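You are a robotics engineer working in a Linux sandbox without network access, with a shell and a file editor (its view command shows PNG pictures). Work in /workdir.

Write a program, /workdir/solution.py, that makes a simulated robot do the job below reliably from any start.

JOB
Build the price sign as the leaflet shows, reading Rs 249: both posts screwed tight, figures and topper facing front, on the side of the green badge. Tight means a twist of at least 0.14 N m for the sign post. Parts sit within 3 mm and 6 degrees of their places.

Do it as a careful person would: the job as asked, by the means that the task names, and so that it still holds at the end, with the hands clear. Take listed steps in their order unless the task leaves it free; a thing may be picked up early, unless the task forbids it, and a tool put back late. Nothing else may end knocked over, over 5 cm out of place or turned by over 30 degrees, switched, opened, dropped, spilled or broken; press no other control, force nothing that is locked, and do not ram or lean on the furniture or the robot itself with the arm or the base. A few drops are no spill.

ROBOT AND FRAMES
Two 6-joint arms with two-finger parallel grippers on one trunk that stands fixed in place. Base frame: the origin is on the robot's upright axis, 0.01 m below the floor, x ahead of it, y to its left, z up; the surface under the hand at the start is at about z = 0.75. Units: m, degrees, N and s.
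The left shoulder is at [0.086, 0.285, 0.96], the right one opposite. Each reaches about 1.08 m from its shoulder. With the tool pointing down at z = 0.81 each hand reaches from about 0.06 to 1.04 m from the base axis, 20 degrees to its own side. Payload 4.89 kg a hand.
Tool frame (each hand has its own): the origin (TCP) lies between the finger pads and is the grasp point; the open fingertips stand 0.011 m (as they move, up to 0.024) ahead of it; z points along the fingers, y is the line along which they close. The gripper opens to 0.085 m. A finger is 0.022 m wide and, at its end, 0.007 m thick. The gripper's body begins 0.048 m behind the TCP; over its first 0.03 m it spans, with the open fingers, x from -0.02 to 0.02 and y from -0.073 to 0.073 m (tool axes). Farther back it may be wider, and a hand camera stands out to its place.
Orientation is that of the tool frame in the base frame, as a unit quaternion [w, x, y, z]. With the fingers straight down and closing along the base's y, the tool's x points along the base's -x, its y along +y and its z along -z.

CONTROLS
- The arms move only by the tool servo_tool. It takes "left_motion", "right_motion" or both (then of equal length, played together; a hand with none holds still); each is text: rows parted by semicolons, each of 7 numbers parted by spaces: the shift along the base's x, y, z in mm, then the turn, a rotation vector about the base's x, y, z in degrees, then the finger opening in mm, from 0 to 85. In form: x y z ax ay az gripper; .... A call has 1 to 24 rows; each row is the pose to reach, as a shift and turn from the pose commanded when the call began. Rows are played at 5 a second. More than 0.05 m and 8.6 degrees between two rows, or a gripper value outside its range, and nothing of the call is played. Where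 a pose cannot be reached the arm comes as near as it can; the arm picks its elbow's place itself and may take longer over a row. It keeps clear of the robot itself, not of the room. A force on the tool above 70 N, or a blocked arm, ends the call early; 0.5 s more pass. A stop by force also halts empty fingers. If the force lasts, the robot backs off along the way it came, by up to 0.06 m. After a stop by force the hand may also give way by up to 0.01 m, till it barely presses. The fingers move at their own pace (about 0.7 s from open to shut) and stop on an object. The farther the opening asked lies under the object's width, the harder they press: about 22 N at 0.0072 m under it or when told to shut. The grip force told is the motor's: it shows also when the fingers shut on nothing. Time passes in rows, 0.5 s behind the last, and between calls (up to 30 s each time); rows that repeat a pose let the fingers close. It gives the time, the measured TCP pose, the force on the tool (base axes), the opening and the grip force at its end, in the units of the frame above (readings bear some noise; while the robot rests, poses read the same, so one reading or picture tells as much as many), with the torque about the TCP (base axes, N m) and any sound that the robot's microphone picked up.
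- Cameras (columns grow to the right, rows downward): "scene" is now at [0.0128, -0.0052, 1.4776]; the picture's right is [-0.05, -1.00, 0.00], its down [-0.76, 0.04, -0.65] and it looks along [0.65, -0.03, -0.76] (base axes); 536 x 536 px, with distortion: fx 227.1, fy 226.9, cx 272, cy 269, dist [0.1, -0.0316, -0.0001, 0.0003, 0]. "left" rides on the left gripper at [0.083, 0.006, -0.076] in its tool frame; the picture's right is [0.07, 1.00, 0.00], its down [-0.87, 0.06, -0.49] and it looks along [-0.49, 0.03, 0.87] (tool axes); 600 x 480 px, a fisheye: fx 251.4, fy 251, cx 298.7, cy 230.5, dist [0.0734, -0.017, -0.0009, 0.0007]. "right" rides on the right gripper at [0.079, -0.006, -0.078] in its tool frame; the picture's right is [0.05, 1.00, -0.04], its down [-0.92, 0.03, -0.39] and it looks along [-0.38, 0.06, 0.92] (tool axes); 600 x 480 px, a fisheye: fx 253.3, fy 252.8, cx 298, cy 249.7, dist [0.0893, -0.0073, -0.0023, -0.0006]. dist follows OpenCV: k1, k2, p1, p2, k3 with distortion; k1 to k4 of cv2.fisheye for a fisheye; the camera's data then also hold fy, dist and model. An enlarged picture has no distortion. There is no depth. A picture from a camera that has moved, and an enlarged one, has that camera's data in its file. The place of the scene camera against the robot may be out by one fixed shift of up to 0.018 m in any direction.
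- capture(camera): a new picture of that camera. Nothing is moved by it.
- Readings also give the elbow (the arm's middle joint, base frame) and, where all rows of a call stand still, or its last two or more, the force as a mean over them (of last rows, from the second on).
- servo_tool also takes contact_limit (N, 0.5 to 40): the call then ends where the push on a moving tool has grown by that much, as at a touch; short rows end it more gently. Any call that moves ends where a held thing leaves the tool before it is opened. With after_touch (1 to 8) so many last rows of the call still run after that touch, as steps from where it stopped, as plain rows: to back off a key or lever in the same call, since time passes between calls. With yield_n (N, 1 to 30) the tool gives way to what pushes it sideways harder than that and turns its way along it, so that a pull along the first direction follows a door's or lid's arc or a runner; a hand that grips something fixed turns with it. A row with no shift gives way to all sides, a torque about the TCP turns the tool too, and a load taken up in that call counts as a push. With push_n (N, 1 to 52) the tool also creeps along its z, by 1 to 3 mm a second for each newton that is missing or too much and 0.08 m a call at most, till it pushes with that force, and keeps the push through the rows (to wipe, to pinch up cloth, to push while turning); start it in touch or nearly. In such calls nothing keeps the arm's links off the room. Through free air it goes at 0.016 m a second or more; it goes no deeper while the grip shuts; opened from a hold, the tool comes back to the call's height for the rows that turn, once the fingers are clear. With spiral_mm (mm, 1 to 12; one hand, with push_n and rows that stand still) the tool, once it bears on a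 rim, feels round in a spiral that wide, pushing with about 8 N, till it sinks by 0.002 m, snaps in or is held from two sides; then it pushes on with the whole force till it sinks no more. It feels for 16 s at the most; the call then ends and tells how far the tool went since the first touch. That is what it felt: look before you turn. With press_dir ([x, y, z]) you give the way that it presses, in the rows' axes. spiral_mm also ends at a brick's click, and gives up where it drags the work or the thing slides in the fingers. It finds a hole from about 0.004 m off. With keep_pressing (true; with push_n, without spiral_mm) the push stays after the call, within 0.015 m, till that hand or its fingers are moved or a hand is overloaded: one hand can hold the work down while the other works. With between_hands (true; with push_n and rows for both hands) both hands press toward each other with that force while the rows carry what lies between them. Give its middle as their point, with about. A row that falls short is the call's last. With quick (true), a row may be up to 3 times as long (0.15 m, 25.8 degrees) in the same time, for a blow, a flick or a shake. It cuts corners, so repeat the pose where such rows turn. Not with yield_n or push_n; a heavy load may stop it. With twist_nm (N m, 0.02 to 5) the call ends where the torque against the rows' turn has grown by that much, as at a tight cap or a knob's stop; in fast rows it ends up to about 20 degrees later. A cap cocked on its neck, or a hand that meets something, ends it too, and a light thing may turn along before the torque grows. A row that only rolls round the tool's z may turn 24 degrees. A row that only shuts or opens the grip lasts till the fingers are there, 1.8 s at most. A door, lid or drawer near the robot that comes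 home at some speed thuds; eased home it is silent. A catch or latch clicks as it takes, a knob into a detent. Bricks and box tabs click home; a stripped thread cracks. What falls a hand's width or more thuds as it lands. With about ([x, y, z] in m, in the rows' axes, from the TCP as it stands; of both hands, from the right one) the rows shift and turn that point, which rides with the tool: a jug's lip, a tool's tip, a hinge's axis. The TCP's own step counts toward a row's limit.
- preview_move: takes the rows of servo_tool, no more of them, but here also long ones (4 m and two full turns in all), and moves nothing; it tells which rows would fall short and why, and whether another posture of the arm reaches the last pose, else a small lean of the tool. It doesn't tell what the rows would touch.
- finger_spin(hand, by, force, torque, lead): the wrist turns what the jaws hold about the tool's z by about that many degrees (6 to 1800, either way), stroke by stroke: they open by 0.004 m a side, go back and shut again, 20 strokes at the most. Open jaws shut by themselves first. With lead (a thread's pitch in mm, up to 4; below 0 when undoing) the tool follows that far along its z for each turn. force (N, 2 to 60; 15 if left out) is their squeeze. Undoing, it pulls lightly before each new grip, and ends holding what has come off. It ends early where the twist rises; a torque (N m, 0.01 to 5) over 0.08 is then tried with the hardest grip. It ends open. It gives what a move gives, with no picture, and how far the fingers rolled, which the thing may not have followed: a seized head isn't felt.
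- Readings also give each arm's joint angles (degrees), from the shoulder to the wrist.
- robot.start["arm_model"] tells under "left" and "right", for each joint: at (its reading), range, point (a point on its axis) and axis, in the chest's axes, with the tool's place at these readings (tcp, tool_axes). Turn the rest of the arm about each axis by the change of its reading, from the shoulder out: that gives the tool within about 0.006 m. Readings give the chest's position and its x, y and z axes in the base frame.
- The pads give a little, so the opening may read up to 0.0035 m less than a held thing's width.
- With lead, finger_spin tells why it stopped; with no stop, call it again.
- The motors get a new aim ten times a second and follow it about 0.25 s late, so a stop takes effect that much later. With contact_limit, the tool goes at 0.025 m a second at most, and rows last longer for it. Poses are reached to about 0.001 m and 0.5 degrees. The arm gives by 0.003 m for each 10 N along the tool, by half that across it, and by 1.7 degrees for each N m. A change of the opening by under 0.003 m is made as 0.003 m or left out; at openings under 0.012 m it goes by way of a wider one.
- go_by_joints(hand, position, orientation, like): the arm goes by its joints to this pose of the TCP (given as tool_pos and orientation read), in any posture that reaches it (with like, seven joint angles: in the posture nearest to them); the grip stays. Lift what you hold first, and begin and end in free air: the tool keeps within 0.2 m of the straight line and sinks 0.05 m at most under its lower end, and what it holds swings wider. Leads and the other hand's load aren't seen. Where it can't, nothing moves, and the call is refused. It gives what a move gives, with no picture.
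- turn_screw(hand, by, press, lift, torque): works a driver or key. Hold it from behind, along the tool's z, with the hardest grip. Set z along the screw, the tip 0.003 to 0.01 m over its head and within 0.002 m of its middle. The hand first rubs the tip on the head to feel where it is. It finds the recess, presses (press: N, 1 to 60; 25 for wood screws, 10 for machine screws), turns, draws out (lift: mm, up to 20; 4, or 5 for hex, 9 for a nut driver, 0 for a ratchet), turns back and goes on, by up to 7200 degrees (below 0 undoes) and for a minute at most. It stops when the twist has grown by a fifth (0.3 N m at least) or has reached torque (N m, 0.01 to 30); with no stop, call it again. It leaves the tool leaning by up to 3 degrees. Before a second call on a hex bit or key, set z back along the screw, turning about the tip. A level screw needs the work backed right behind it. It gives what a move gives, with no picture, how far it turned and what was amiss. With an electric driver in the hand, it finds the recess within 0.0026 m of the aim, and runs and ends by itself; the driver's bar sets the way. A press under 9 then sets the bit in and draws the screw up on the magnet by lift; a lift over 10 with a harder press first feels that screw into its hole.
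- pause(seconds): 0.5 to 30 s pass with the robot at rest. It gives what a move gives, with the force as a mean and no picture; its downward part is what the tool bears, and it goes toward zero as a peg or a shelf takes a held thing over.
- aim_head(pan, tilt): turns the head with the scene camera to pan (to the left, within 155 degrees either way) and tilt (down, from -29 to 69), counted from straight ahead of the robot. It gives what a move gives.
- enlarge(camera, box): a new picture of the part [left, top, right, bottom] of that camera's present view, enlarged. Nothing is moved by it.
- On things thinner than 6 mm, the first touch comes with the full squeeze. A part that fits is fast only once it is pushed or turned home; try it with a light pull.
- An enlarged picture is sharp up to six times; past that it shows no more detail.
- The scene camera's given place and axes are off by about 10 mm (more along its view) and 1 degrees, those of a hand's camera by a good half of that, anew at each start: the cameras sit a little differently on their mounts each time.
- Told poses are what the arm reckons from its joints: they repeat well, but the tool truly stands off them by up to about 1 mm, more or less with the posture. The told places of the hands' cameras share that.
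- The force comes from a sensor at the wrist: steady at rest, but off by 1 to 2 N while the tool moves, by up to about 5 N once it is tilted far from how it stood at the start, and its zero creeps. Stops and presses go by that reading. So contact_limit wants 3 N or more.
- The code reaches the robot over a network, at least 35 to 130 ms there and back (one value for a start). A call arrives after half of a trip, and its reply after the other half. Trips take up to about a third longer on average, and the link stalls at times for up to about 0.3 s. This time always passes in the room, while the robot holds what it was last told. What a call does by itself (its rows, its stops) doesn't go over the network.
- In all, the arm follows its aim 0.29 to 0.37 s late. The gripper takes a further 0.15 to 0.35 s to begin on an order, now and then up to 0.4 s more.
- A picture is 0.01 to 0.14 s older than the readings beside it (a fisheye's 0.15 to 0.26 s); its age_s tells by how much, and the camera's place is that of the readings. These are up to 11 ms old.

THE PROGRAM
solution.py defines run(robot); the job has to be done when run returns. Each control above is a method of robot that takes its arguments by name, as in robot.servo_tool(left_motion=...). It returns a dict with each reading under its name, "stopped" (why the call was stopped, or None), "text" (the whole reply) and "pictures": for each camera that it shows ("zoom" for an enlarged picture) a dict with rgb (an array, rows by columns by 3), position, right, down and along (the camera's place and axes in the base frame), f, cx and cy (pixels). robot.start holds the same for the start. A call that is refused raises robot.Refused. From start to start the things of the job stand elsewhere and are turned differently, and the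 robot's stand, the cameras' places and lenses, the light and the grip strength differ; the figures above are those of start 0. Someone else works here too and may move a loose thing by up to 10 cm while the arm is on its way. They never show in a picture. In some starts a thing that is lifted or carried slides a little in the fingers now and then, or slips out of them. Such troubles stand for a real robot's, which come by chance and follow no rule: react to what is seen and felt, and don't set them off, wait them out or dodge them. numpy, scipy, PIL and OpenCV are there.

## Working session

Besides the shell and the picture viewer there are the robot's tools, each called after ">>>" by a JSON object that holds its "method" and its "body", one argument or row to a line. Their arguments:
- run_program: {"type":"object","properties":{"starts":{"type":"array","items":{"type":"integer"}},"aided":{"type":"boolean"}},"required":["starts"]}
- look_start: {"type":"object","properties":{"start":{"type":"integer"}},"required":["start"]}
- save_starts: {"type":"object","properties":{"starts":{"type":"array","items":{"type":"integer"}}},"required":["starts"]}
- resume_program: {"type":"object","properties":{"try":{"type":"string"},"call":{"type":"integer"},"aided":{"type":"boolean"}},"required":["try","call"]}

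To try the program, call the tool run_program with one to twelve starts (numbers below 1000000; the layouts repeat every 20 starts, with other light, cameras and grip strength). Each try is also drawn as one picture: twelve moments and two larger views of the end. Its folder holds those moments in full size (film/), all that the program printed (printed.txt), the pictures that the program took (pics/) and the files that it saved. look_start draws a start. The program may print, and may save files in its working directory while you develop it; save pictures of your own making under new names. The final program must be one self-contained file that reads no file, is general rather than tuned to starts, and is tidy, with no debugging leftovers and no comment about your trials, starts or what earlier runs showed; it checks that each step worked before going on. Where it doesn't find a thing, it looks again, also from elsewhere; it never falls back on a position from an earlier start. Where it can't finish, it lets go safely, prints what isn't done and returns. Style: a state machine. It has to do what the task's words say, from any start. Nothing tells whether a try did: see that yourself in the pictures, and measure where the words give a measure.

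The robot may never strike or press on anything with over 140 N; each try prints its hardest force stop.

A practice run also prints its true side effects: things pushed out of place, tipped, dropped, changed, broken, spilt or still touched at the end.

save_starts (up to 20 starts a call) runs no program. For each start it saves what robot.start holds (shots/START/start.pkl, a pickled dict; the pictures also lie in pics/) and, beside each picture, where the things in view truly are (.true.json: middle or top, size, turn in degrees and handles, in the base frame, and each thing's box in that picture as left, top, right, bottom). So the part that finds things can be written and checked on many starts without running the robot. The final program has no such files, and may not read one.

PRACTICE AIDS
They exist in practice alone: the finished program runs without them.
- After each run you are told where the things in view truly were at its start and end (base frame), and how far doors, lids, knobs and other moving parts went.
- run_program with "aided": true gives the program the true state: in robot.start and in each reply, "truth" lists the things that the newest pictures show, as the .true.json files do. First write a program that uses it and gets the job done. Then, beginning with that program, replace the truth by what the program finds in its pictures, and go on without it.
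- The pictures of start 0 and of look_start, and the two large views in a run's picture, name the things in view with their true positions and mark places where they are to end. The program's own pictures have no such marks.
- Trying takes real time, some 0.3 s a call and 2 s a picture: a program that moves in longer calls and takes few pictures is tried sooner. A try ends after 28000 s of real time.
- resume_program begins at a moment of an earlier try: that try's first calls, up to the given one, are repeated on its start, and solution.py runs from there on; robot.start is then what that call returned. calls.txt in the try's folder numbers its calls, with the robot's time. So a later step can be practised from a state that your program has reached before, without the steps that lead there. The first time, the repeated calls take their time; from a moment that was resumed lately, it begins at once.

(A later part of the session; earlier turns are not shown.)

>>> {"method": "run_program", "body": {
  "starts": [1,8],
  "aided": true
}}

```text
start 1: the program ran to its end; ended at 98 s after 74 calls; force stops 0; side effects: none; picture: runs/011_start1/film.png
truly, at the start (base frame, m): sign frame middle [0.746, 0.284, 0.789], turned -83.0 degrees; rupee tile middle [0.682, -0.098, 0.793], turned -86.0 degrees; two tile middle [0.717, -0.233, 0.793], turned 99.0 degrees; four tile middle [0.6, -0.152, 0.793], turned 76.0 degrees; nine tile middle [0.615, -0.099, 0.793], turned -89.0 degrees; offer topper middle [0.783, 0.278, 0.802], turned 91.0 degrees; sign post middle [0.605, 0.219, 0.771], turned -124.0 degrees; sign post middle [0.592, 0.284, 0.771], turned -138.0 degrees; seven tile middle [0.617, -0.242, 0.793], turned -89.0 degrees; five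 tile middle [0.701, -0.169, 0.793], turned -89.0 degrees; blue t-shirt middle [0.718, 0.662, 0.776], its own corners (two of the hem, then the upper outer ends) [[0.655, 0.679, 0.75], [0.685, 0.592, 0.75], [0.715, 0.565, 0.749], [0.673, 0.743, 0.749]], the middle of its top edge [0.818, 0.642, 0.75], 20% lying open; sign foot middle [0.677, 0.067, 0.773], turned -89.0 degrees; grey kit board middle [0.697, 0.067, 0.762], turned -89.0 degrees; price sign leaflet middle [0.982, 0.108, 0.881], turned -89.0 degrees
truly, at the end (base frame, m): sign frame middle [0.746, 0.284, 0.789], turned -83.0 degrees; rupee tile middle [0.682, -0.098, 0.793], turned -86.0 degrees; two tile middle [0.717, -0.233, 0.793], turned 99.0 degrees; four tile middle [0.6, -0.152, 0.793], turned 76.0 degrees; nine tile middle [0.615, -0.099, 0.793], turned -89.0 degrees; offer topper middle [0.783, 0.278, 0.802], turned 91.0 degrees; sign post middle [0.605, 0.219, 0.771], turned -124.0 degrees; sign post middle [0.592, 0.284, 0.771], turned -138.0 degrees; seven tile middle [0.617, -0.242, 0.793], turned -89.0 degrees; five tile middle [0.701, -0.169, 0.793], turned -89.0 degrees; blue t-shirt middle [0.718, 0.662, 0.776], its own corners (two of the hem, then the upper outer ends) [[0.655, 0.679, 0.75], [0.685, 0.592, 0.75], [0.715, 0.565, 0.749], [0.673, 0.743, 0.749]], the middle of its top edge [0.818, 0.642, 0.75], 20% lying open

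start 8: the program ran to its end; ended at 101 s after 74 calls; force stops 0; side effects: none; picture: runs/011_start8/film.png
truly, at the start (base frame, m): sign frame middle [0.791, 0.199, 0.785], turned 105.0 degrees; rupee tile middle [0.797, -0.247, 0.788], turned 98.0 degrees; two tile middle [0.894, -0.17, 0.788], turned 99.0 degrees; four tile middle [0.901, -0.301, 0.788], turned -70.0 degrees; nine tile middle [0.777, -0.187, 0.788], turned -89.0 degrees; offer topper middle [0.864, 0.207, 0.797], turned 120.0 degrees; sign post middle [0.721, 0.104, 0.796], turned -39.0 degrees; sign post middle [0.736, 0.177, 0.796], turned 78.0 degrees; blue t-shirt middle [0.719, 0.573, 0.774], its own corners (two of the hem, then the upper outer ends) [[0.654, 0.575, 0.748], [0.704, 0.498, 0.748], [0.74, 0.479, 0.747], [0.656, 0.642, 0.747]], the middle of its top edge [0.821, 0.578, 0.748], 20% lying open
truly, at the end (base frame, m): sign frame middle [0.791, 0.199, 0.785], turned 105.0 degrees; rupee tile middle [0.797, -0.247, 0.788], turned 98.0 degrees; two tile middle [0.894, -0.17, 0.788], turned 99.0 degrees; four tile middle [0.901, -0.301, 0.788], turned -70.0 degrees; nine tile middle [0.777, -0.187, 0.788], turned -89.0 degrees; offer topper middle [0.864, 0.207, 0.797], turned 120.0 degrees; sign post middle [0.721, 0.104, 0.796], turned -39.0 degrees; sign post middle [0.736, 0.177, 0.796], turned 78.0 degrees; seven tile middle [0.836, -0.31, 0.788], turned -75.0 degrees; five tile middle [0.896, -0.225, 0.788], turned -75.0 degrees; blue t-shirt middle [0.719, 0.573, 0.774], its own corners (two of the hem, then the upper outer ends) [[0.654, 0.575, 0.748], [0.704, 0.498, 0.748], [0.74, 0.479, 0.747], [0.656, 0.642, 0.747]], the middle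 of its top edge [0.821, 0.578, 0.748], 20% lying open
```

```bash
cd /workdir; ls runs; cat runs/01*/out.txt
```

```text
002_start0
003_start0
004_start0
005_start0
006_start0
007_start0
008_start0
009_start0
011_start1
011_start8
scene (array([674.2,  56.2, 755.7]), -89.1939074397087)
right [677.04  66.65 760.3 ] [0.04 0.12] -89.14 mount [3.84 1.57 2.68] [ 0.42 -0.02 -0.24] scale 0.9949 sup 0.98 0.5s
grip 26.4
left [677.28  65.87 760.42] [-0.04  0.19] -89.18 mount [-8.39 -2.28  9.64] [-0.6  -0.25  0.13] scale 0.9926 sup 0.96 0.6s
grip 26.5
[([0.677, 0.067, 0.773], -89.0, [0.76, 0.786], [0.199, 0.085, 0.026])]
scene (array([807.93,  -8.13, 755.7 ]), -75.44005680084231)
nobadge (100, -50, 220)
nobadge (150, -30, 210)
right [821.78 -13.93 757.67] [-0.06  0.21] -75.33 mount [ 2.8  -5.87  5.87] [-0.38  0.15  0.8 ] scale 0.9363 sup 0.99 0.5s
grip 23.4
left [821.11 -14.49 757.1 ] [-0.08  0.25] -75.46 mount [-3.28 -7.73 -6.22] [-0.14  0.1  -0.62] scale 0.9385 sup 0.97 0.6s
grip 21.9
[]
```

```bash
cd /workdir && ls && ls src dev runs && wc -l src/*.py dev/*.py
```

```text
dev
pics
runs
shots
solution.py
src
start0
view
dev:
base0.py
base1.py
collect.py
fx0.pkl
fx1.pkl
geo1.py
geo2.py
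geo3.py
geo4.py
geo5.py
log.py
mont.py
tab.py
v0.py

runs:
002_start0
003_start0
004_start0
005_start0
006_start0
007_start0
008_start0
009_start0
011_start1
011_start8

src:
10_geometry.py
20_shapes.py
30_vision.py
40_arm.py
   74 src/10_geometry.py
  202 src/20_shapes.py
  214 src/30_vision.py
  201 src/40_arm.py
   45 dev/base0.py
  119 dev/base1.py
   30 dev/collect.py
   34 dev/geo1.py
   24 dev/geo2.py
   32 dev/geo3.py
   47 dev/geo4.py
   12 dev/geo5.py
   14 dev/log.py
   15 dev/mont.py
   28 dev/tab.py
   76 dev/v0.py
 1167 total
```

```bash
cd /workdir && cat src/10_geometry.py src/20_shapes.py
```

```text
import itertools

import cv2
import numpy as np
from scipy import ndimage
from scipy.optimize import least_squares, linear_sum_assignment
from scipy.spatial.transform import Rotation

# ----------------------------------------------------------------------------
# Poses. Lengths are in mm, angles in degrees, poses are 4 x 4 matrices.
# ----------------------------------------------------------------------------

X, Y, Z = np.eye(3)


def shift(*xyz):
    pose = np.eye(4)
    pose[:3, 3] = np.ravel(xyz)
    return pose


def turn(rotation_vector):
    pose = np.eye(4)
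    pose[:3, :3] = cv2.Rodrigues(np.radians(np.array(rotation_vector, float)))[0]
    return pose


def inverse(pose):
    return np.linalg.inv(pose)


def apply(pose, points):
    return np.asarray(points, float) @ pose[:3, :3].T + pose[:3, 3]


def place(pose):
    return pose[:3, 3].copy()


def unit(vectors):
    return vectors / (np.linalg.norm(vectors, axis=-1, keepdims=True) + 1e-12)


def wrap(angle, period=360.0):
    return (angle + period / 2) % period - period / 2


def bearing(vector):
    return float(np.degrees(np.arctan2(vector[1], vector[0])))


def heading(pose):
    return bearing(pose[:3, 0])


def lean(pose):
    """Angle between the pose's z axis and the upright."""
    return float(np.degrees(np.arccos(np.clip(pose[2, 2], -1, 1))))


def rotation_between(start, end):
    return Rotation.from_matrix(end[:3, :3] @ start[:3, :3].T).as_rotvec(degrees=True)


def distance(a, b):
    return float(np.linalg.norm(np.asarray(a) - np.asarray(b)))


def nudged(pose, offsets):
    """The pose shifted by offsets[:3] and turned in place by offsets[3:6]."""
    at = place(pose)
    return shift(at + offsets[:3]) @ turn(offsets[3:6]) @ shift(-at) @ pose


# ----------------------------------------------------------------------------
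# Shapes of the kit's parts and of the gripper.
# ----------------------------------------------------------------------------

def spaced(start, end, step):
    count = max(2, int(distance(start, end) / step))
    return start + np.outer((np.arange(count) + 0.5) / count, np.subtract(end, start))


def stacked(groups, columns):
    return [np.vstack([np.zeros((0, 3))] + [np.broadcast_to(g[i], g[0].shape) for g in groups])
            for i in range(columns)]


class Shape:
    """A solid made of boxes and upright rods, with rings and lines that show on it.

    boxes: (x0, x1, y0, y1, z0, z1); rods: (x, y, z0, z1, radius); rings: (x, y, z, radius);
    lines: (x0, y0, z0, x1, y1, z1). colour names the channel in which the solid stands out:
    "yellow" and "red" all over, "light" with its upper faces, None in none.
    """

    def __init__(self, boxes=(), rods=(), rings=(), lines=(), bevel=0.0, colour=None, scale=1.0):
        self.boxes = scale * np.reshape(boxes, (-1, 3, 2))
        self.rods = scale * np.reshape(rods, (-1, 5))
        self.bevel, self.colour = scale * bevel, colour
        hulls = np.vstack([self.boxes] + [[[(x - r, x + r), (y - r, y + r), (z0, z1)]]
                                          for x, y, z0, z1, r in self.rods])
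        self.low, self.high = hulls[:, :, 0].min(0), hulls[:, :, 1].max(0)
        self.middle = (self.low + self.high) / 2
        self.corners = np.array(list(itertools.product(*zip(self.low, self.high))))
        self.edges = None
        marks = [(spaced(a, b, 2.0), unit(b - a)) for a, b in scale * np.reshape(lines, (-1, 2, 3))]
        for x, y, z, radius in scale * np.reshape(rings, (-1, 4)):
            angles = np.linspace(0, 2 * np.pi, 24, endpoint=False)
            spokes = np.outer(np.cos(angles), X) + np.outer(np.sin(angles), Y)
            marks.append(((x, y, z) + radius * spokes, np.cross(Z, spokes)))
        self.marks = stacked(marks, 2)

    def box_edges(self):
        """Points on the boxes' free edges, with the edge's direction and its two faces' normals."""
        if self.edges is None:
            axes, groups = np.eye(3), []
            for box, k, a, b in itertools.product(self.boxes, range(3), (0, 1), (0, 1)):
                i, j = (k + 1) % 3, (k + 2) % 3
                base = box[i, a] * axes[i] + box[j, b] * axes[j]
                step = np.clip(np.ptp(box[k]) / 8, 1.0, 4.0)
                points = spaced(base + (box[k, 0] + self.bevel) * axes[k],
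                                base + (box[k, 1] - self.bevel) * axes[k], step)
                groups.append((points, axes[k], (2 * a - 1) * axes[i], (2 * b - 1) * axes[j]))
            points, along, first, second = stacked(groups, 4)
            free = np.minimum(self.clearance(points + 0.3 * first - 0.1 * second),
                              self.clearance(points + 0.3 * second - 0.1 * first)) > 0
            self.edges = points[free], along[free], first[free], second[free]
        return self.edges

    def outline(self, eye, up):
        """Visible edge points, their directions, and the way in which the colour falls (or zero)."""
        points, along, first, second = self.box_edges()
        sees_first = np.sum(first * (eye - points), 1, keepdims=True) > 0
        sees_second = np.sum(second * (eye - points), 1, keepdims=True) > 0
        first_up = sees_first & (first @ up > 0.8)[:, None]
        second_up = sees_second & (second @ up > 0.8)[:, None]
        rim = sees_first != sees_second
        outward = unit(np.cross(along, points - eye))
        outward *= np.sign(np.sum(outward * (first + second), 1, keepdims=True))
        points = points + self.bevel * (np.where(rim, outward, unit(first + second)) - first - second)
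        if self.colour == "light":
            shown, falls = rim | first_up | second_up, first_up * second + second_up * first
        elif self.colour:
            shown, falls = rim, outward
        else:
            shown, falls = rim & (first_up | second_up), 0 * outward
        shown = shown[:, 0]
        groups = [(points[shown], along[shown], falls[shown]), (*self.marks, 0 * Z)]
        for x, y, z0, z1, radius in self.rods[self.rods[:, 3] - self.rods[:, 2] > 5]:
            towards = (eye - (x, y, 0)) * (1, 1, 0)
            cosine = min(1.0, radius / (np.linalg.norm(towards) + 1e-9))
            for sine in np.sqrt(1 - cosine ** 2) * np.array([-1, 1]):
                side = cosine * unit(towards) + sine * np.cross(Z, unit(towards))
                line = spaced((x, y, z0 + 1) + radius * side, (x, y, z1 - 1) + radius * side, 2.0)
                groups.append((line, Z, side * bool(self.colour)))
        points, along, falls = stacked(groups, 3)
        end_on = np.abs(np.sum(along * unit(points - eye), 1)) > 0.98
        shown = ~self.hides(eye, points) & ~end_on
        return points[shown], along[shown], falls[shown]

    def hides(self, eye, points, margin=0.0):
        """Which of the points lie behind the solid, seen from the eye."""
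        rays = points - eye + 1e-9
        margin -= 0.3 * self.bevel + 0.2
        reach = (self.boxes + (-margin, margin) - eye[:, None]) / rays[:, None, :, None]
        enter, leave = reach.min(3).max(2), reach.max(3).min(2)
        hidden = ((enter < leave) & (enter < 1) & (enter > 0)).any(1)
        for x, y, z0, z1, radius in self.rods:
            start, flat = eye[:2] - (x, y), rays[:, :2]
            square = np.sum(flat ** 2, 1)
            nearest = -(flat @ start) / square
            half = np.sqrt(np.maximum(nearest ** 2 - (start @ start - (radius + margin) ** 2) / square, 0))
            ends = (np.array([z0 - margin, z1 + margin]) - eye[2]) / rays[:, 2:]
            enter, leave = np.maximum(nearest - half, ends.min(1)), np.minimum(nearest + half, ends.max(1))
            hidden |= (enter < leave) & (enter < 1) & (enter > 0)
        return hidden

    def clearance(self, points):
        """Distance of each point from the solid; below zero inside it."""
        gaps = [np.abs(points - box.mean(1)) - np.ptp(box, axis=1) / 2 for box in self.boxes]
        gaps += [np.c_[np.linalg.norm(points[:, :2] - (x, y), axis=1) - radius,
                       np.abs(points[:, 2] - (z0 + z1) / 2) - (z1 - z0) / 2]
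                 for x, y, z0, z1, radius in self.rods]
        return np.min([np.linalg.norm(np.maximum(gap, 0), axis=1) + np.minimum(gap.max(1), 0)
                       for gap in gaps], axis=0)

    def skin(self, step):
        """Points all over the solid's boxes."""
        return np.vstack([np.stack(np.meshgrid(*[np.linspace(a, b, int(np.ceil((b - a) / step)) + 1)
                                                 for a, b in box]), -1).reshape(-1, 3)
                          for box in self.boxes])


class Thing:
    """A shape at a pose. support is the share of its outline that the last pictures confirmed."""

    def __init__(self, kind, shape, pose):
        self.kind, self.shape, self.pose = kind, shape, pose
        self.support = 0.0
        self.label = None

    @property
    def middle(self):
        return apply(self.pose, self.shape.middle)

    @property
    def corners(self):
        return apply(self.pose, self.shape.corners)

    @property
    def stands(self):
        return lean(self.pose) < 20

    def clearance(self, points):
        return self.shape.clearance(apply(inverse(self.pose), points))

    def hides(self, eye, points, margin):
        back = inverse(self.pose)
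        return self.shape.hides(apply(back, eye), apply(back, points), margin)


# The kit's proportions; its true size is measured on the foot.
FOOT_TOP, BADGE_TOP, STUD_TOP, STUD_X = 14.0, 14.3, 26.0, 55.0
BADGE = np.array([(-39.9, -41.2, BADGE_TOP), (39.9, -41.2, BADGE_TOP),
                  (39.9, -23.2, BADGE_TOP), (-39.9, -23.2, BADGE_TOP)])
POST_SHOULDER, POST_TOP, THREAD_LENGTH, THREAD_PITCH = 70.0, 82.0, 3.75, 1.25
FRAME_TOP, SLOT_FLOOR, SLOT_PITCH, HOLE_X, HOLE_DEPTH = 58.0, 16.0, 45.5, 102.0, 14.0
TILE_TOP, TOPPER_TOP = 66.0, 84.0
BOARD_THICKNESS = 12.0


def kit_shapes(scale):
    dividers = SLOT_PITCH * np.arange(-2, 3)
    frame = [(-111, 111, -9, 9, 0, SLOT_FLOOR), (-111, -93.2, -9, 9, SLOT_FLOOR, FRAME_TOP),
             (93.2, 111, -9, 9, SLOT_FLOOR, FRAME_TOP), (-93.2, 93.2, 3, 6.4, SLOT_FLOOR, FRAME_TOP),
             (-93.2, 93.2, -5.8, -3.1, SLOT_FLOOR, 22.5)]
    frame += [(x - 1.5, x + 1.5, -3.1, 3, SLOT_FLOOR, 57.5) for x in dividers]
    frame += [(max(x - 4.3, -92.5), min(x + 4.3, 92.5), -5.8, -3.1, 22.5, 56) for x in dividers]
    return {
        "foot": Shape([(-100, 100, -42.5, 42.5, 0, FOOT_TOP)],
                      [(x, 0, FOOT_TOP, STUD_TOP - 1, 3.8) for x in (-STUD_X, STUD_X)],
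                      [(x, 0, STUD_TOP, 3) for x in (-STUD_X, STUD_X)],
                      np.hstack([BADGE, np.roll(BADGE, 1, 0)]), bevel=2.5, scale=scale),
        "post": Shape(rods=[(0, 0, 0, 21.3, 12.9), (0, 0, 21.3, 23.5, 10.5), (0, 0, 25.6, POST_SHOULDER, 8),
                            (0, 0, 21.3, 26, 8), (0, 0, POST_SHOULDER, 80, 4.5), (0, 0, 79, POST_TOP, 3.3)],
                      rings=[(0, 0, 0.3, 12.9), (0, 0, 21.3, 12.9), (0, 0, 25.6, 8),
                             (0, 0, POST_SHOULDER, 8), (0, 0, POST_TOP, 3.3)], scale=scale),
        "frame": Shape(frame, rings=[(x, 0, FRAME_TOP, 4.6) for x in (-HOLE_X, HOLE_X)],
                       bevel=0.4, colour="light", scale=scale),
        "tile": Shape([(-21, 21, -2.5, 2.5, 0, TILE_TOP)], bevel=0.7, colour="yellow", scale=scale),
        "topper": Shape([(-111, 111, -4, 4, 42.5, TOPPER_TOP)],
                        [(x, 0, 0, 42.5, 4) for x in (-HOLE_X, HOLE_X)], bevel=1.3, colour="red", scale=scale),
    }


def fingertip(opening):
    """How far the fingertips stand ahead of the TCP."""
    return float(np.interp(opening, (0, 25, 40, 55, 70, 85), (24.2, 24.0, 22.8, 20.3, 16.5, 11.0)))


def gripper_shape(opening, camera_place):
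    half, tip = opening / 2, fingertip(opening)
    knuckle, elbow = half + 31, 62 + opening / 8
    side = [(11, half, half + 7, tip - 7, tip), (11, half, half + 13.5, tip - 34, tip - 7),
            (14, half, half + 14, tip - 44, tip - 34), (19, half, half + 15, -50, tip - 44),
            (8, half, knuckle, tip - 53, tip - 44), (8, half, (knuckle + elbow) / 2, -48, tip - 53),
            (8, 30, elbow, -95, -48)]
    boxes = [(-x, x, *sorted((sign * y0, sign * y1)), z0, z1)
             for x, y0, y1, z0, z1 in side for sign in (-1, 1)]
    x, y, z = camera_place
    boxes += [(-20, 20, -40, 40, -98, -48), (-40, 40, -40, 40, -200, -98),
              (x - 22, x + 22, y - 20, y + 20, z - 42, z - 3)]
    return Shape(boxes)
```

```bash
cd /workdir && cat src/30_vision.py src/40_arm.py
```

```text
# ----------------------------------------------------------------------------
# Seeing: pictures, edge fits and searches.
# ----------------------------------------------------------------------------

def camera_pose(picture):
    pose = shift(1000 * np.asarray(picture["position"]))
    axes = np.array([picture["right"], picture["down"], picture["along"]]).T
    pose[:3, :3] = Rotation.from_matrix(axes).as_matrix()
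    return pose


def zoom_box(lens, pose, points):
    """The square of a camera's plain picture that holds the points."""
    rays = apply(inverse(pose), points)
    angle = np.minimum(np.arctan2(np.linalg.norm(rays[:, :2], axis=1), rays[:, 2]), 1.0)
    radius = angle if lens.get("model") == "fisheye" else np.tan(angle)
    k1, k2 = lens.get("dist", (0, 0))[:2]
    radius = radius * (1 + k1 * radius ** 2 + k2 * radius ** 4)
    pixels = (lens["cx"], lens["cy"]) + lens["f"] * radius[:, None] * unit(rays[:, :2])
    size = np.array(lens["rgb"].shape[1::-1])
    half = np.clip(np.ptp(pixels, axis=0).max() / 2 + 5, size.max() / 12, size.min() / 2)
    middle = np.clip((pixels.min(0) + pixels.max(0)) / 2, half, size - half)
    return [int(v) for v in (*(middle - half), *(middle + half))]


def channel(rgb, name):
    red, green, blue = np.moveaxis(rgb, -1, 0)
    if name == "yellow":
        return (np.minimum(red, green) - blue) / (np.maximum(red, green) + 10)
    if name == "red":
        return (red - np.maximum(green, blue)) / (red + 10)
    if name == "green":
        return (green - np.maximum(red, blue)) / (green + 10)
    if name == "brown":
        return (red - blue) / (red + blue + 10)
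    return np.log((red + green + blue) / 3 + 10)


class View:
    """An enlarged picture with its camera's pose, and the grippers that stood in its way."""

    def __init__(self, picture, pose, blockers=()):
        self.rgb = cv2.GaussianBlur(picture["rgb"].astype(np.float32), (0, 0), 0.8)
        self.f = picture["f"]
        self.centre = np.array([picture["cx"], picture["cy"]]) - 0.5
        self.told, self.pose, self.blockers = camera_pose(picture), pose, list(blockers)
        self.grain = float(np.median(np.linalg.norm(np.diff(self.rgb[::4], axis=1), axis=2)))

    @property
    def eye(self):
        return place(self.pose)

    def project(self, points, pose=None):
        rays = apply(inverse(self.pose if pose is None else pose), points)
        return self.f * rays[..., :2] / np.maximum(rays[..., 2:], 1.0) + self.centre

    def on_level(self, pixels, height):
        rays = np.c_[(pixels - self.centre) / self.f, np.ones(len(pixels))] @ self.pose[:3, :3].T
        return self.eye + rays * ((height - self.eye[2]) / np.minimum(rays[:, 2:], -1e-3))

    def sample(self, pixels):
        pixels = pixels.astype(np.float32)
        return cv2.remap(self.rgb, pixels[..., 0], pixels[..., 1], cv2.INTER_LINEAR,
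                         borderMode=cv2.BORDER_REPLICATE)

    def shows(self, points, others=()):
        """Which points lie in the picture, with no gripper or other thing before them."""
        pixels = self.project(points)
        shown = np.all((pixels > 4) & (pixels < np.array(self.rgb.shape[1::-1]) - 5), axis=1)
        for things, margin in ((self.blockers, 1.0), (others, 0.5)):
            for thing in things:
                shown[shown] = ~thing.hides(self.eye, points[shown], margin)
        return shown


class Edges:
    """The picture's edges that lie nearest to a shape's outline, within a reach in mm."""

    def __init__(self, view, camera, shape, pose, reach, others=()):
        back = inverse(pose)
        points, along, falls = shape.outline(apply(back, place(camera)), unit(back[:3, 2]))
        shown = view.shows(apply(pose, points), others)
        self.points, along, falls = points[shown], along[shown], falls[shown]
        self.pixels = self.normals = np.zeros((0, 2))
        self.found = self.close = np.zeros(0, bool)
        self.per_mm = view.f / apply(inverse(camera) @ pose, shape.middle)[2].clip(50)
        self.reach = float(np.clip(reach * self.per_mm, 2.5, 40))
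        if not shown.any():
            return
        pixels = view.project(apply(pose, self.points), camera)
        tangents = unit(view.project(apply(pose, self.points + 0.2 * along), camera) - pixels)
        self.normals = tangents[:, ::-1] * (-1, 1)
        falls = view.project(apply(pose, self.points + 0.2 * falls), camera) - pixels
        sign = np.sign(np.sum(falls * self.normals, 1, keepdims=True))
        steps = np.arange(-int(2 * self.reach) - 3, int(2 * self.reach) + 4) / 2
        across = pixels[:, None] + steps[:, None] * self.normals[:, None]
        profile = np.mean([view.sample(across + k * tangents[:, None]) for k in range(-2, 3)], axis=0)
        slope = np.linalg.norm(profile[:, 2:] - profile[:, :-2], axis=2)
        before, here, after = slope[:, 1:-3], slope[:, 2:-2], slope[:, 3:-1]
        tone = channel(profile, shape.colour)
        fall = sign * (tone[:, :-6] - tone[:, 6:])
        least = 0.6 + 1.5 * view.grain
        peaks = (here >= before) & (here > after) & (here > least) & ((sign == 0) | (fall > 0.04))
        steps = steps[3:-3]
        merit = peaks * np.sqrt(here) * np.exp(-(steps / self.reach) ** 2)
        best = np.arange(len(merit)), merit.argmax(1)
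        curve = np.minimum(before[best] - 2 * here[best] + after[best], -1e-6)
        offsets = steps[best[1]] + np.clip(0.25 * (before[best] - after[best]) / curve, -0.5, 0.5)
        self.pixels = pixels + offsets[:, None] * self.normals
        self.found = peaks.any(1)
        self.close = self.found & (np.abs(offsets) < max(1.0, 0.35 * self.per_mm))

    def misfit(self, view, camera, pose):
        gaps = view.project(apply(pose, self.points), camera) - self.pixels
        return np.sum(gaps * self.normals, 1)[self.found]


def fit_edges(views, shapes, layout, spread, reaches, others=()):
    """Finds the offsets at which the shapes' outlines lie on the pictures' edges.

    layout(offsets) gives the shapes' poses and the cameras' poses; spread is how far each offset
    is expected to go. Returns the offsets and, for each shape, the share of its outline confirmed.
    """
    spread = np.array(spread, float)
    free = np.flatnonzero(spread)
    offsets = np.zeros(len(spread))

    def match(reach):
        poses, cameras = layout(offsets)
        things = [Thing("", shape, pose) for shape, pose in zip(shapes, poses)]
        return {(i, j): Edges(view, cameras[j], shape, poses[i], reach,
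                              [*others, *things[:i], *things[i + 1:]])
                for i, shape in enumerate(shapes) for j, view in enumerate(views)}

    def misfit(edges, at):
        poses, cameras = layout(at)
        return np.concatenate([e.misfit(views[j], cameras[j], poses[i]) / (0.25 * e.reach)
                               for (i, j), e in edges.items()])

    for reach in reaches:
        edges = match(reach)
        gaps = misfit(edges, offsets)
        slopes = np.array([(misfit(edges, offsets + 1e-3 * spread * (np.arange(len(spread)) == k)) - gaps) / 1e-3
                           for k in free]).T
        step = np.zeros(len(free))
        for softness in (16, 4, 1, 1, 1, 1):
            weighted = slopes.T * (0.3 / (1 + (gaps + slopes @ step) ** 2 / softness))
            step = np.linalg.solve(weighted @ slopes + np.eye(len(free)),
                                   -weighted @ gaps - offsets[free] / spread[free])
        offsets[free] += step * spread[free]
    edges = match(reaches[-1])
    close = [np.concatenate([edges[i, j].close for j in range(len(views))]) for i in range(len(shapes))]
    return offsets, [hits.sum() / max(len(hits), 20) for hits in close]


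def settle(thing, views, spread, reaches, others=()):
    """Moves the thing to where the pictures show it; it turns about its middle."""
    start = thing.pose @ shift(thing.shape.middle)

    def layout(offsets):
        return [nudged(start, offsets) @ shift(-thing.shape.middle)], [view.pose for view in views]

    offsets, (thing.support,) = fit_edges(views, [thing.shape], layout, spread, reaches, others)
    thing.pose = layout(offsets)[0][0]
    return thing


def find_badge(view, height):
    """The foot's rough pose and the badge's corners in the picture, or None."""
    green = cv2.morphologyEx((channel(view.rgb, "green") > 0.16).astype(np.uint8), cv2.MORPH_OPEN, np.ones((3, 3)))
    outlines = cv2.findContours(green, cv2.RETR_EXTERNAL, cv2.CHAIN_APPROX_NONE)[0]
    for outline in sorted(outlines, key=cv2.contourArea, reverse=True)[:8]:
        flat = view.on_level(outline[:, 0], height)[:, :2].astype(np.float32)
        middle, (length, width), angle = cv2.minAreaRect(flat)
        if length < width:
            length, width, angle = width, length, angle + 90
        if not (62 < length < 95 and 10 < width < 26 and cv2.contourArea(flat) > 0.7 * length * width):
            continue
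        badges = [shift(*middle, height) @ turn((angle + flip) * Z) for flip in (0, 180)]
        behind = np.array([[(x, y, 0) for x in range(-35, 36, 10)] for y in (30, 40, 50)])
        shades = [np.median(view.sample(view.project(apply(badge, behind)))) for badge in badges]
        if min(shades) < 0.85 * max(shades):
            badge = badges[int(np.argmin(shades))]
            corners = np.sign(BADGE - BADGE.mean(0)) * (length / 2, width / 2, 0)
            return badge @ shift(-BADGE.mean(0)), view.project(apply(badge, corners))
    return None


def calibrate(views, corners, rough_foot):
    """From views of the foot: its pose as this arm reckons, the camera's mount error, the kit's scale."""
    spread = np.array([20, 20, 20, 0.15, 0.15, 5, 5, 5, 5, 0.6, 0.6, 0.6, 0.05])

    def unpack(values):
        return rough_foot @ nudged(np.eye(4), values[:6]), nudged(np.eye(4), values[6:12]), 1 + values[12]

    def layout(values):
        foot, mount_error, scale = unpack(values)
        return [np.diag([scale, scale, scale, 1])], [inverse(foot) @ view.told @ mount_error for view in views]

    def corner_misfit(values):
        (pose,), cameras = layout(values)
        return np.concatenate([(view.project(apply(pose, BADGE), camera) - seen).ravel()
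                               for view, camera, seen in zip(views, cameras, corners)] + [values / spread])

    start = least_squares(corner_misfit, np.zeros(13), x_scale=spread, loss="soft_l1", f_scale=2).x
    for view, camera in zip(views, layout(start)[1]):
        for blocker in view.blockers:
            blocker.pose = camera @ inverse(view.pose) @ blocker.pose
        view.pose = camera
    rest, (support,) = fit_edges(views, [kit_shapes(1.0)["foot"]], lambda rest: layout(start + rest),
                                 spread, (3, 3, 2, 1.5, 1, 0.7, 0.7))
    return (*unpack(start + rest), support)


# ----------------------------------------------------------------------------
# The arms. Poses are given in the job frame: its origin lies under the foot's
# middle, x runs along the price, y away from the badge and z up.
# ----------------------------------------------------------------------------

class Setback(Exception):
    """A step did not work out."""


def tool_pose(at, pointing, camera_side):
    z = unit(np.array(pointing, float))
    y = unit(np.cross(z, camera_side))
    pose = shift(at)
    pose[:3, :3] = np.array([np.cross(y, z), y, z]).T
    return pose


def from_above(at, side, tilt=0.0):
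    """The tool pointing down with its camera at the bearing side; tilt leans it over to that side."""
    return shift(at) @ turn(side * Z) @ turn(tilt * Y) @ tool_pose(0 * Z, -Z, X)


class Arm:
    ROW_MM, ROW_DEGREES, ROLL_DEGREES, MOST_ROWS = 45.0, 8.3, 23.0, 24

    def __init__(self, robot, name):
        self.robot, self.name = robot, name
        self.side = -1 if name == "left" else 1
        self.reply = robot.start
        self.job = np.eye(4)
        self.mount_error = np.eye(4)
        self.commanded = self.told
        self.opening = 85.0
        self.lens = robot.capture(camera=name)["pictures"][name]
        self.told_mount = inverse(self.told) @ camera_pose(self.lens)
        model = robot.start["arm_model"][name]
        points, axes = 1000 * np.array(model["point"]), np.array(model["axis"])
        self.shoulder = points[0] + 1000 * np.array(robot.start["chest position"])
        self.sideways = (points[5] - points[0]) @ axes[1]
        self.length = sum(np.linalg.norm(np.cross(points[b] - points[a], axes[1])) for a, b in ((1, 3), (3, 4)))
        self.wrist_link = abs((points[6] - points[5]) @ axes[5])
        self.hand_length = abs((1000 * np.array(model["tcp"]) - points[5]) @ axes[6])
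        self.roll_limit = model["range"][6][1] - 5

    # Readings.

    @property
    def told(self):
        w, *xyz = self.reply[self.name + "_orientation"]
        pose = shift(1000 * np.array(self.reply[self.name + "_tool_pos"]))
        pose[:3, :3] = Rotation.from_quat([*xyz, w]).as_matrix()
        return pose

    @property
    def pose(self):
        return inverse(self.job) @ self.told

    @property
    def aim(self):
        return inverse(self.job) @ self.commanded

    @property
    def mount(self):
        return self.told_mount @ self.mount_error

    @property
    def width(self):
        return 1000 * self.reply[self.name + "_width"]

    @property
    def force(self):
        return np.array(self.reply[self.name + "_wrist_force"]) @ self.job[:3, :3]

    @property
    def twist(self):
        return self.reply[self.name + "_ft_torque"][2]

    @property
    def gripper(self):
        return Thing("gripper", gripper_shape(self.width, place(self.mount)), self.pose)

    # Kinematics.

    def wrist(self, pose):
        """The arm's stretch, the wrist's sideways bend, and the tool's pose with the last joint at zero."""
        told = self.job @ pose
        pointing = told[:3, 2]
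        span = place(told) - self.hand_length * pointing - self.shoulder
        plane = np.arctan2(span[1], span[0]) - np.arcsin(np.clip(self.sideways / np.hypot(*span[:2]), -1, 1))
        normal = np.array([-np.sin(plane), np.cos(plane), 0])
        outward = unit(np.cross(pointing, normal))
        stretch = np.linalg.norm(span - self.wrist_link * outward - self.sideways * normal)
        bend = np.degrees(np.arcsin(abs(pointing @ normal)))
        return stretch, bend, inverse(self.job) @ tool_pose(place(told), pointing, -outward)

    def roll_of(self, pose):
        return heading(inverse(self.wrist(pose)[2]) @ pose)

    def rolled(self, pose, roll):
        return self.wrist(pose)[2] @ turn(roll * Z)

    def reaches(self, *poses):
        return all(170 < stretch < self.length - 8 and bend < 65 and abs(self.roll_of(pose)) < self.roll_limit
                   for pose in poses for stretch, bend, _ in [self.wrist(pose)])

    def path(self, start, goal, step):
        """Rows along a straight line, turning the way that the last joint allows."""
        rolls = self.roll_of(start), self.roll_of(goal)
        turning = max(np.linalg.norm(rotation_between(start, goal)), 1e-6)
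        count = int(np.ceil(max(distance(place(start), place(goal)) / step, turning / self.ROW_DEGREES)))
        while True:
            rows = []
            for share in np.arange(1, count + 1) / count:
                between = (1 - share) * start + share * goal
                between[:3, 2] = unit(between[:3, 2])
                rows.append(self.rolled(between, np.interp(share, (0, 1), rolls)))
            widest = max(np.linalg.norm(rotation_between(a, b)) for a, b in zip([start] + rows, rows))
            if widest <= self.ROW_DEGREES:
                return rows
            if count > 200:
                raise Setback(f"the {self.name} arm has no smooth way to its goal")
            count = int(np.ceil(count * widest / self.ROW_DEGREES))

    # Moves.

    def play(self, rows, **options):
        """Plays poses as rows. Returns why the robot stopped early, or None."""
        for first in range(0, len(rows), self.MOST_ROWS):
            poses = [self.job @ row for row in rows[first:first + self.MOST_ROWS]]
            numbers = [(*(place(pose) - place(self.commanded)), *rotation_between(self.commanded, pose),
                        self.opening) for pose in poses]
            text = "; ".join(" ".join(f"{value:.3f}" for value in row) for row in numbers)
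            self.reply = self.robot.servo_tool(**{self.name + "_motion": text}, **options)
            self.commanded = poses[-1]
            if self.reply["stopped"] or "push_n" in options or not self.is_at(self.aim, 2.5, 1.5):
                self.commanded = self.told
            if self.reply["stopped"]:
                return self.reply["stopped"]
        return None

    def is_at(self, goal, mm, degrees):
        return (distance(place(self.pose), place(goal)) < mm
                and np.linalg.norm(rotation_between(self.pose, goal)) < degrees)

    def move(self, *goals, step=ROW_MM):
        """Moves through free air from pose to pose."""
        starts = (self.aim, *goals)
        stopped = self.play([row for start, goal in zip(starts, goals) for row in self.path(start, goal, step)])
        if stopped or not self.is_at(goals[-1], 5, 3):
            raise Setback(f"the {self.name} hand did not get there ({stopped or 'out of reach'})")

    def feel(self, goal, force, step=4.0):
        """Moves gently towards the goal; True if it touched something on the way."""
        return bool(self.play(self.path(self.aim, goal, step), contact_limit=force))

    def trim(self, goal, tolerance=0.2, tries=4):
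        """Corrects the last bit. The servo ignores tiny steps, so each goes by a small detour."""
        for _ in range(tries):
            error = np.r_[place(goal) - place(self.pose), rotation_between(self.pose, goal)]
            if np.linalg.norm(np.cross(error[:3], goal[:3, 2])) < tolerance and np.linalg.norm(error[3:]) < 0.25:
                return
            aim = nudged(self.aim, 0.8 * error)
            self.play([aim @ shift(-3 * Z) @ turn(1.5 * Z), aim])

    def roll(self, degrees, step=ROLL_DEGREES, **options):
        """Turns about the tool's axis, clockwise as the tool looks. Returns why it stopped, or None."""
        calls = int(np.ceil(abs(degrees) / 165))
        for _ in range(calls):
            count = int(np.ceil(abs(degrees) / calls / step))
            angles = degrees / calls * np.arange(1, count + 1) / count
            stopped = self.play([self.aim @ turn(angle * Z) for angle in angles], **options)
            if stopped:
                return stopped
        return None

    def grip(self, opening):
        self.opening = float(np.clip(opening, 0, 85))
        self.play([self.aim])

    def rest(self):
        self.reply = self.robot.pause(seconds=0.5)

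    def look(self, points, blockers=()):
        """An enlarged picture of the points; the arm has to be at rest."""
        box = zoom_box(self.lens, self.pose @ self.mount, points)
        picture = self.robot.enlarge(camera=self.name, box=box)["pictures"]["zoom"]
        pose = inverse(self.job) @ camera_pose(picture) @ self.mount_error
        return View(picture, pose, [self.gripper, *blockers])

    def viewpoint(self, eye, side, tilt=0.0):
        """A tool pose in reach that brings the camera to the eye, or as near as may be."""
        pose = from_above(eye, side, tilt) @ shift(-place(self.mount))
        homeward = unit((apply(inverse(self.job), self.shoulder) - eye) * (1, 1, 0))
        for _ in range(30):
            pose = self.rolled(pose, np.clip(self.roll_of(pose), 2 - self.roll_limit, self.roll_limit - 2))
            if self.reaches(pose):
                break
            pose = shift((10 if self.wrist(pose)[0] > self.length / 2 else -10) * homeward) @ pose
        return pose
```

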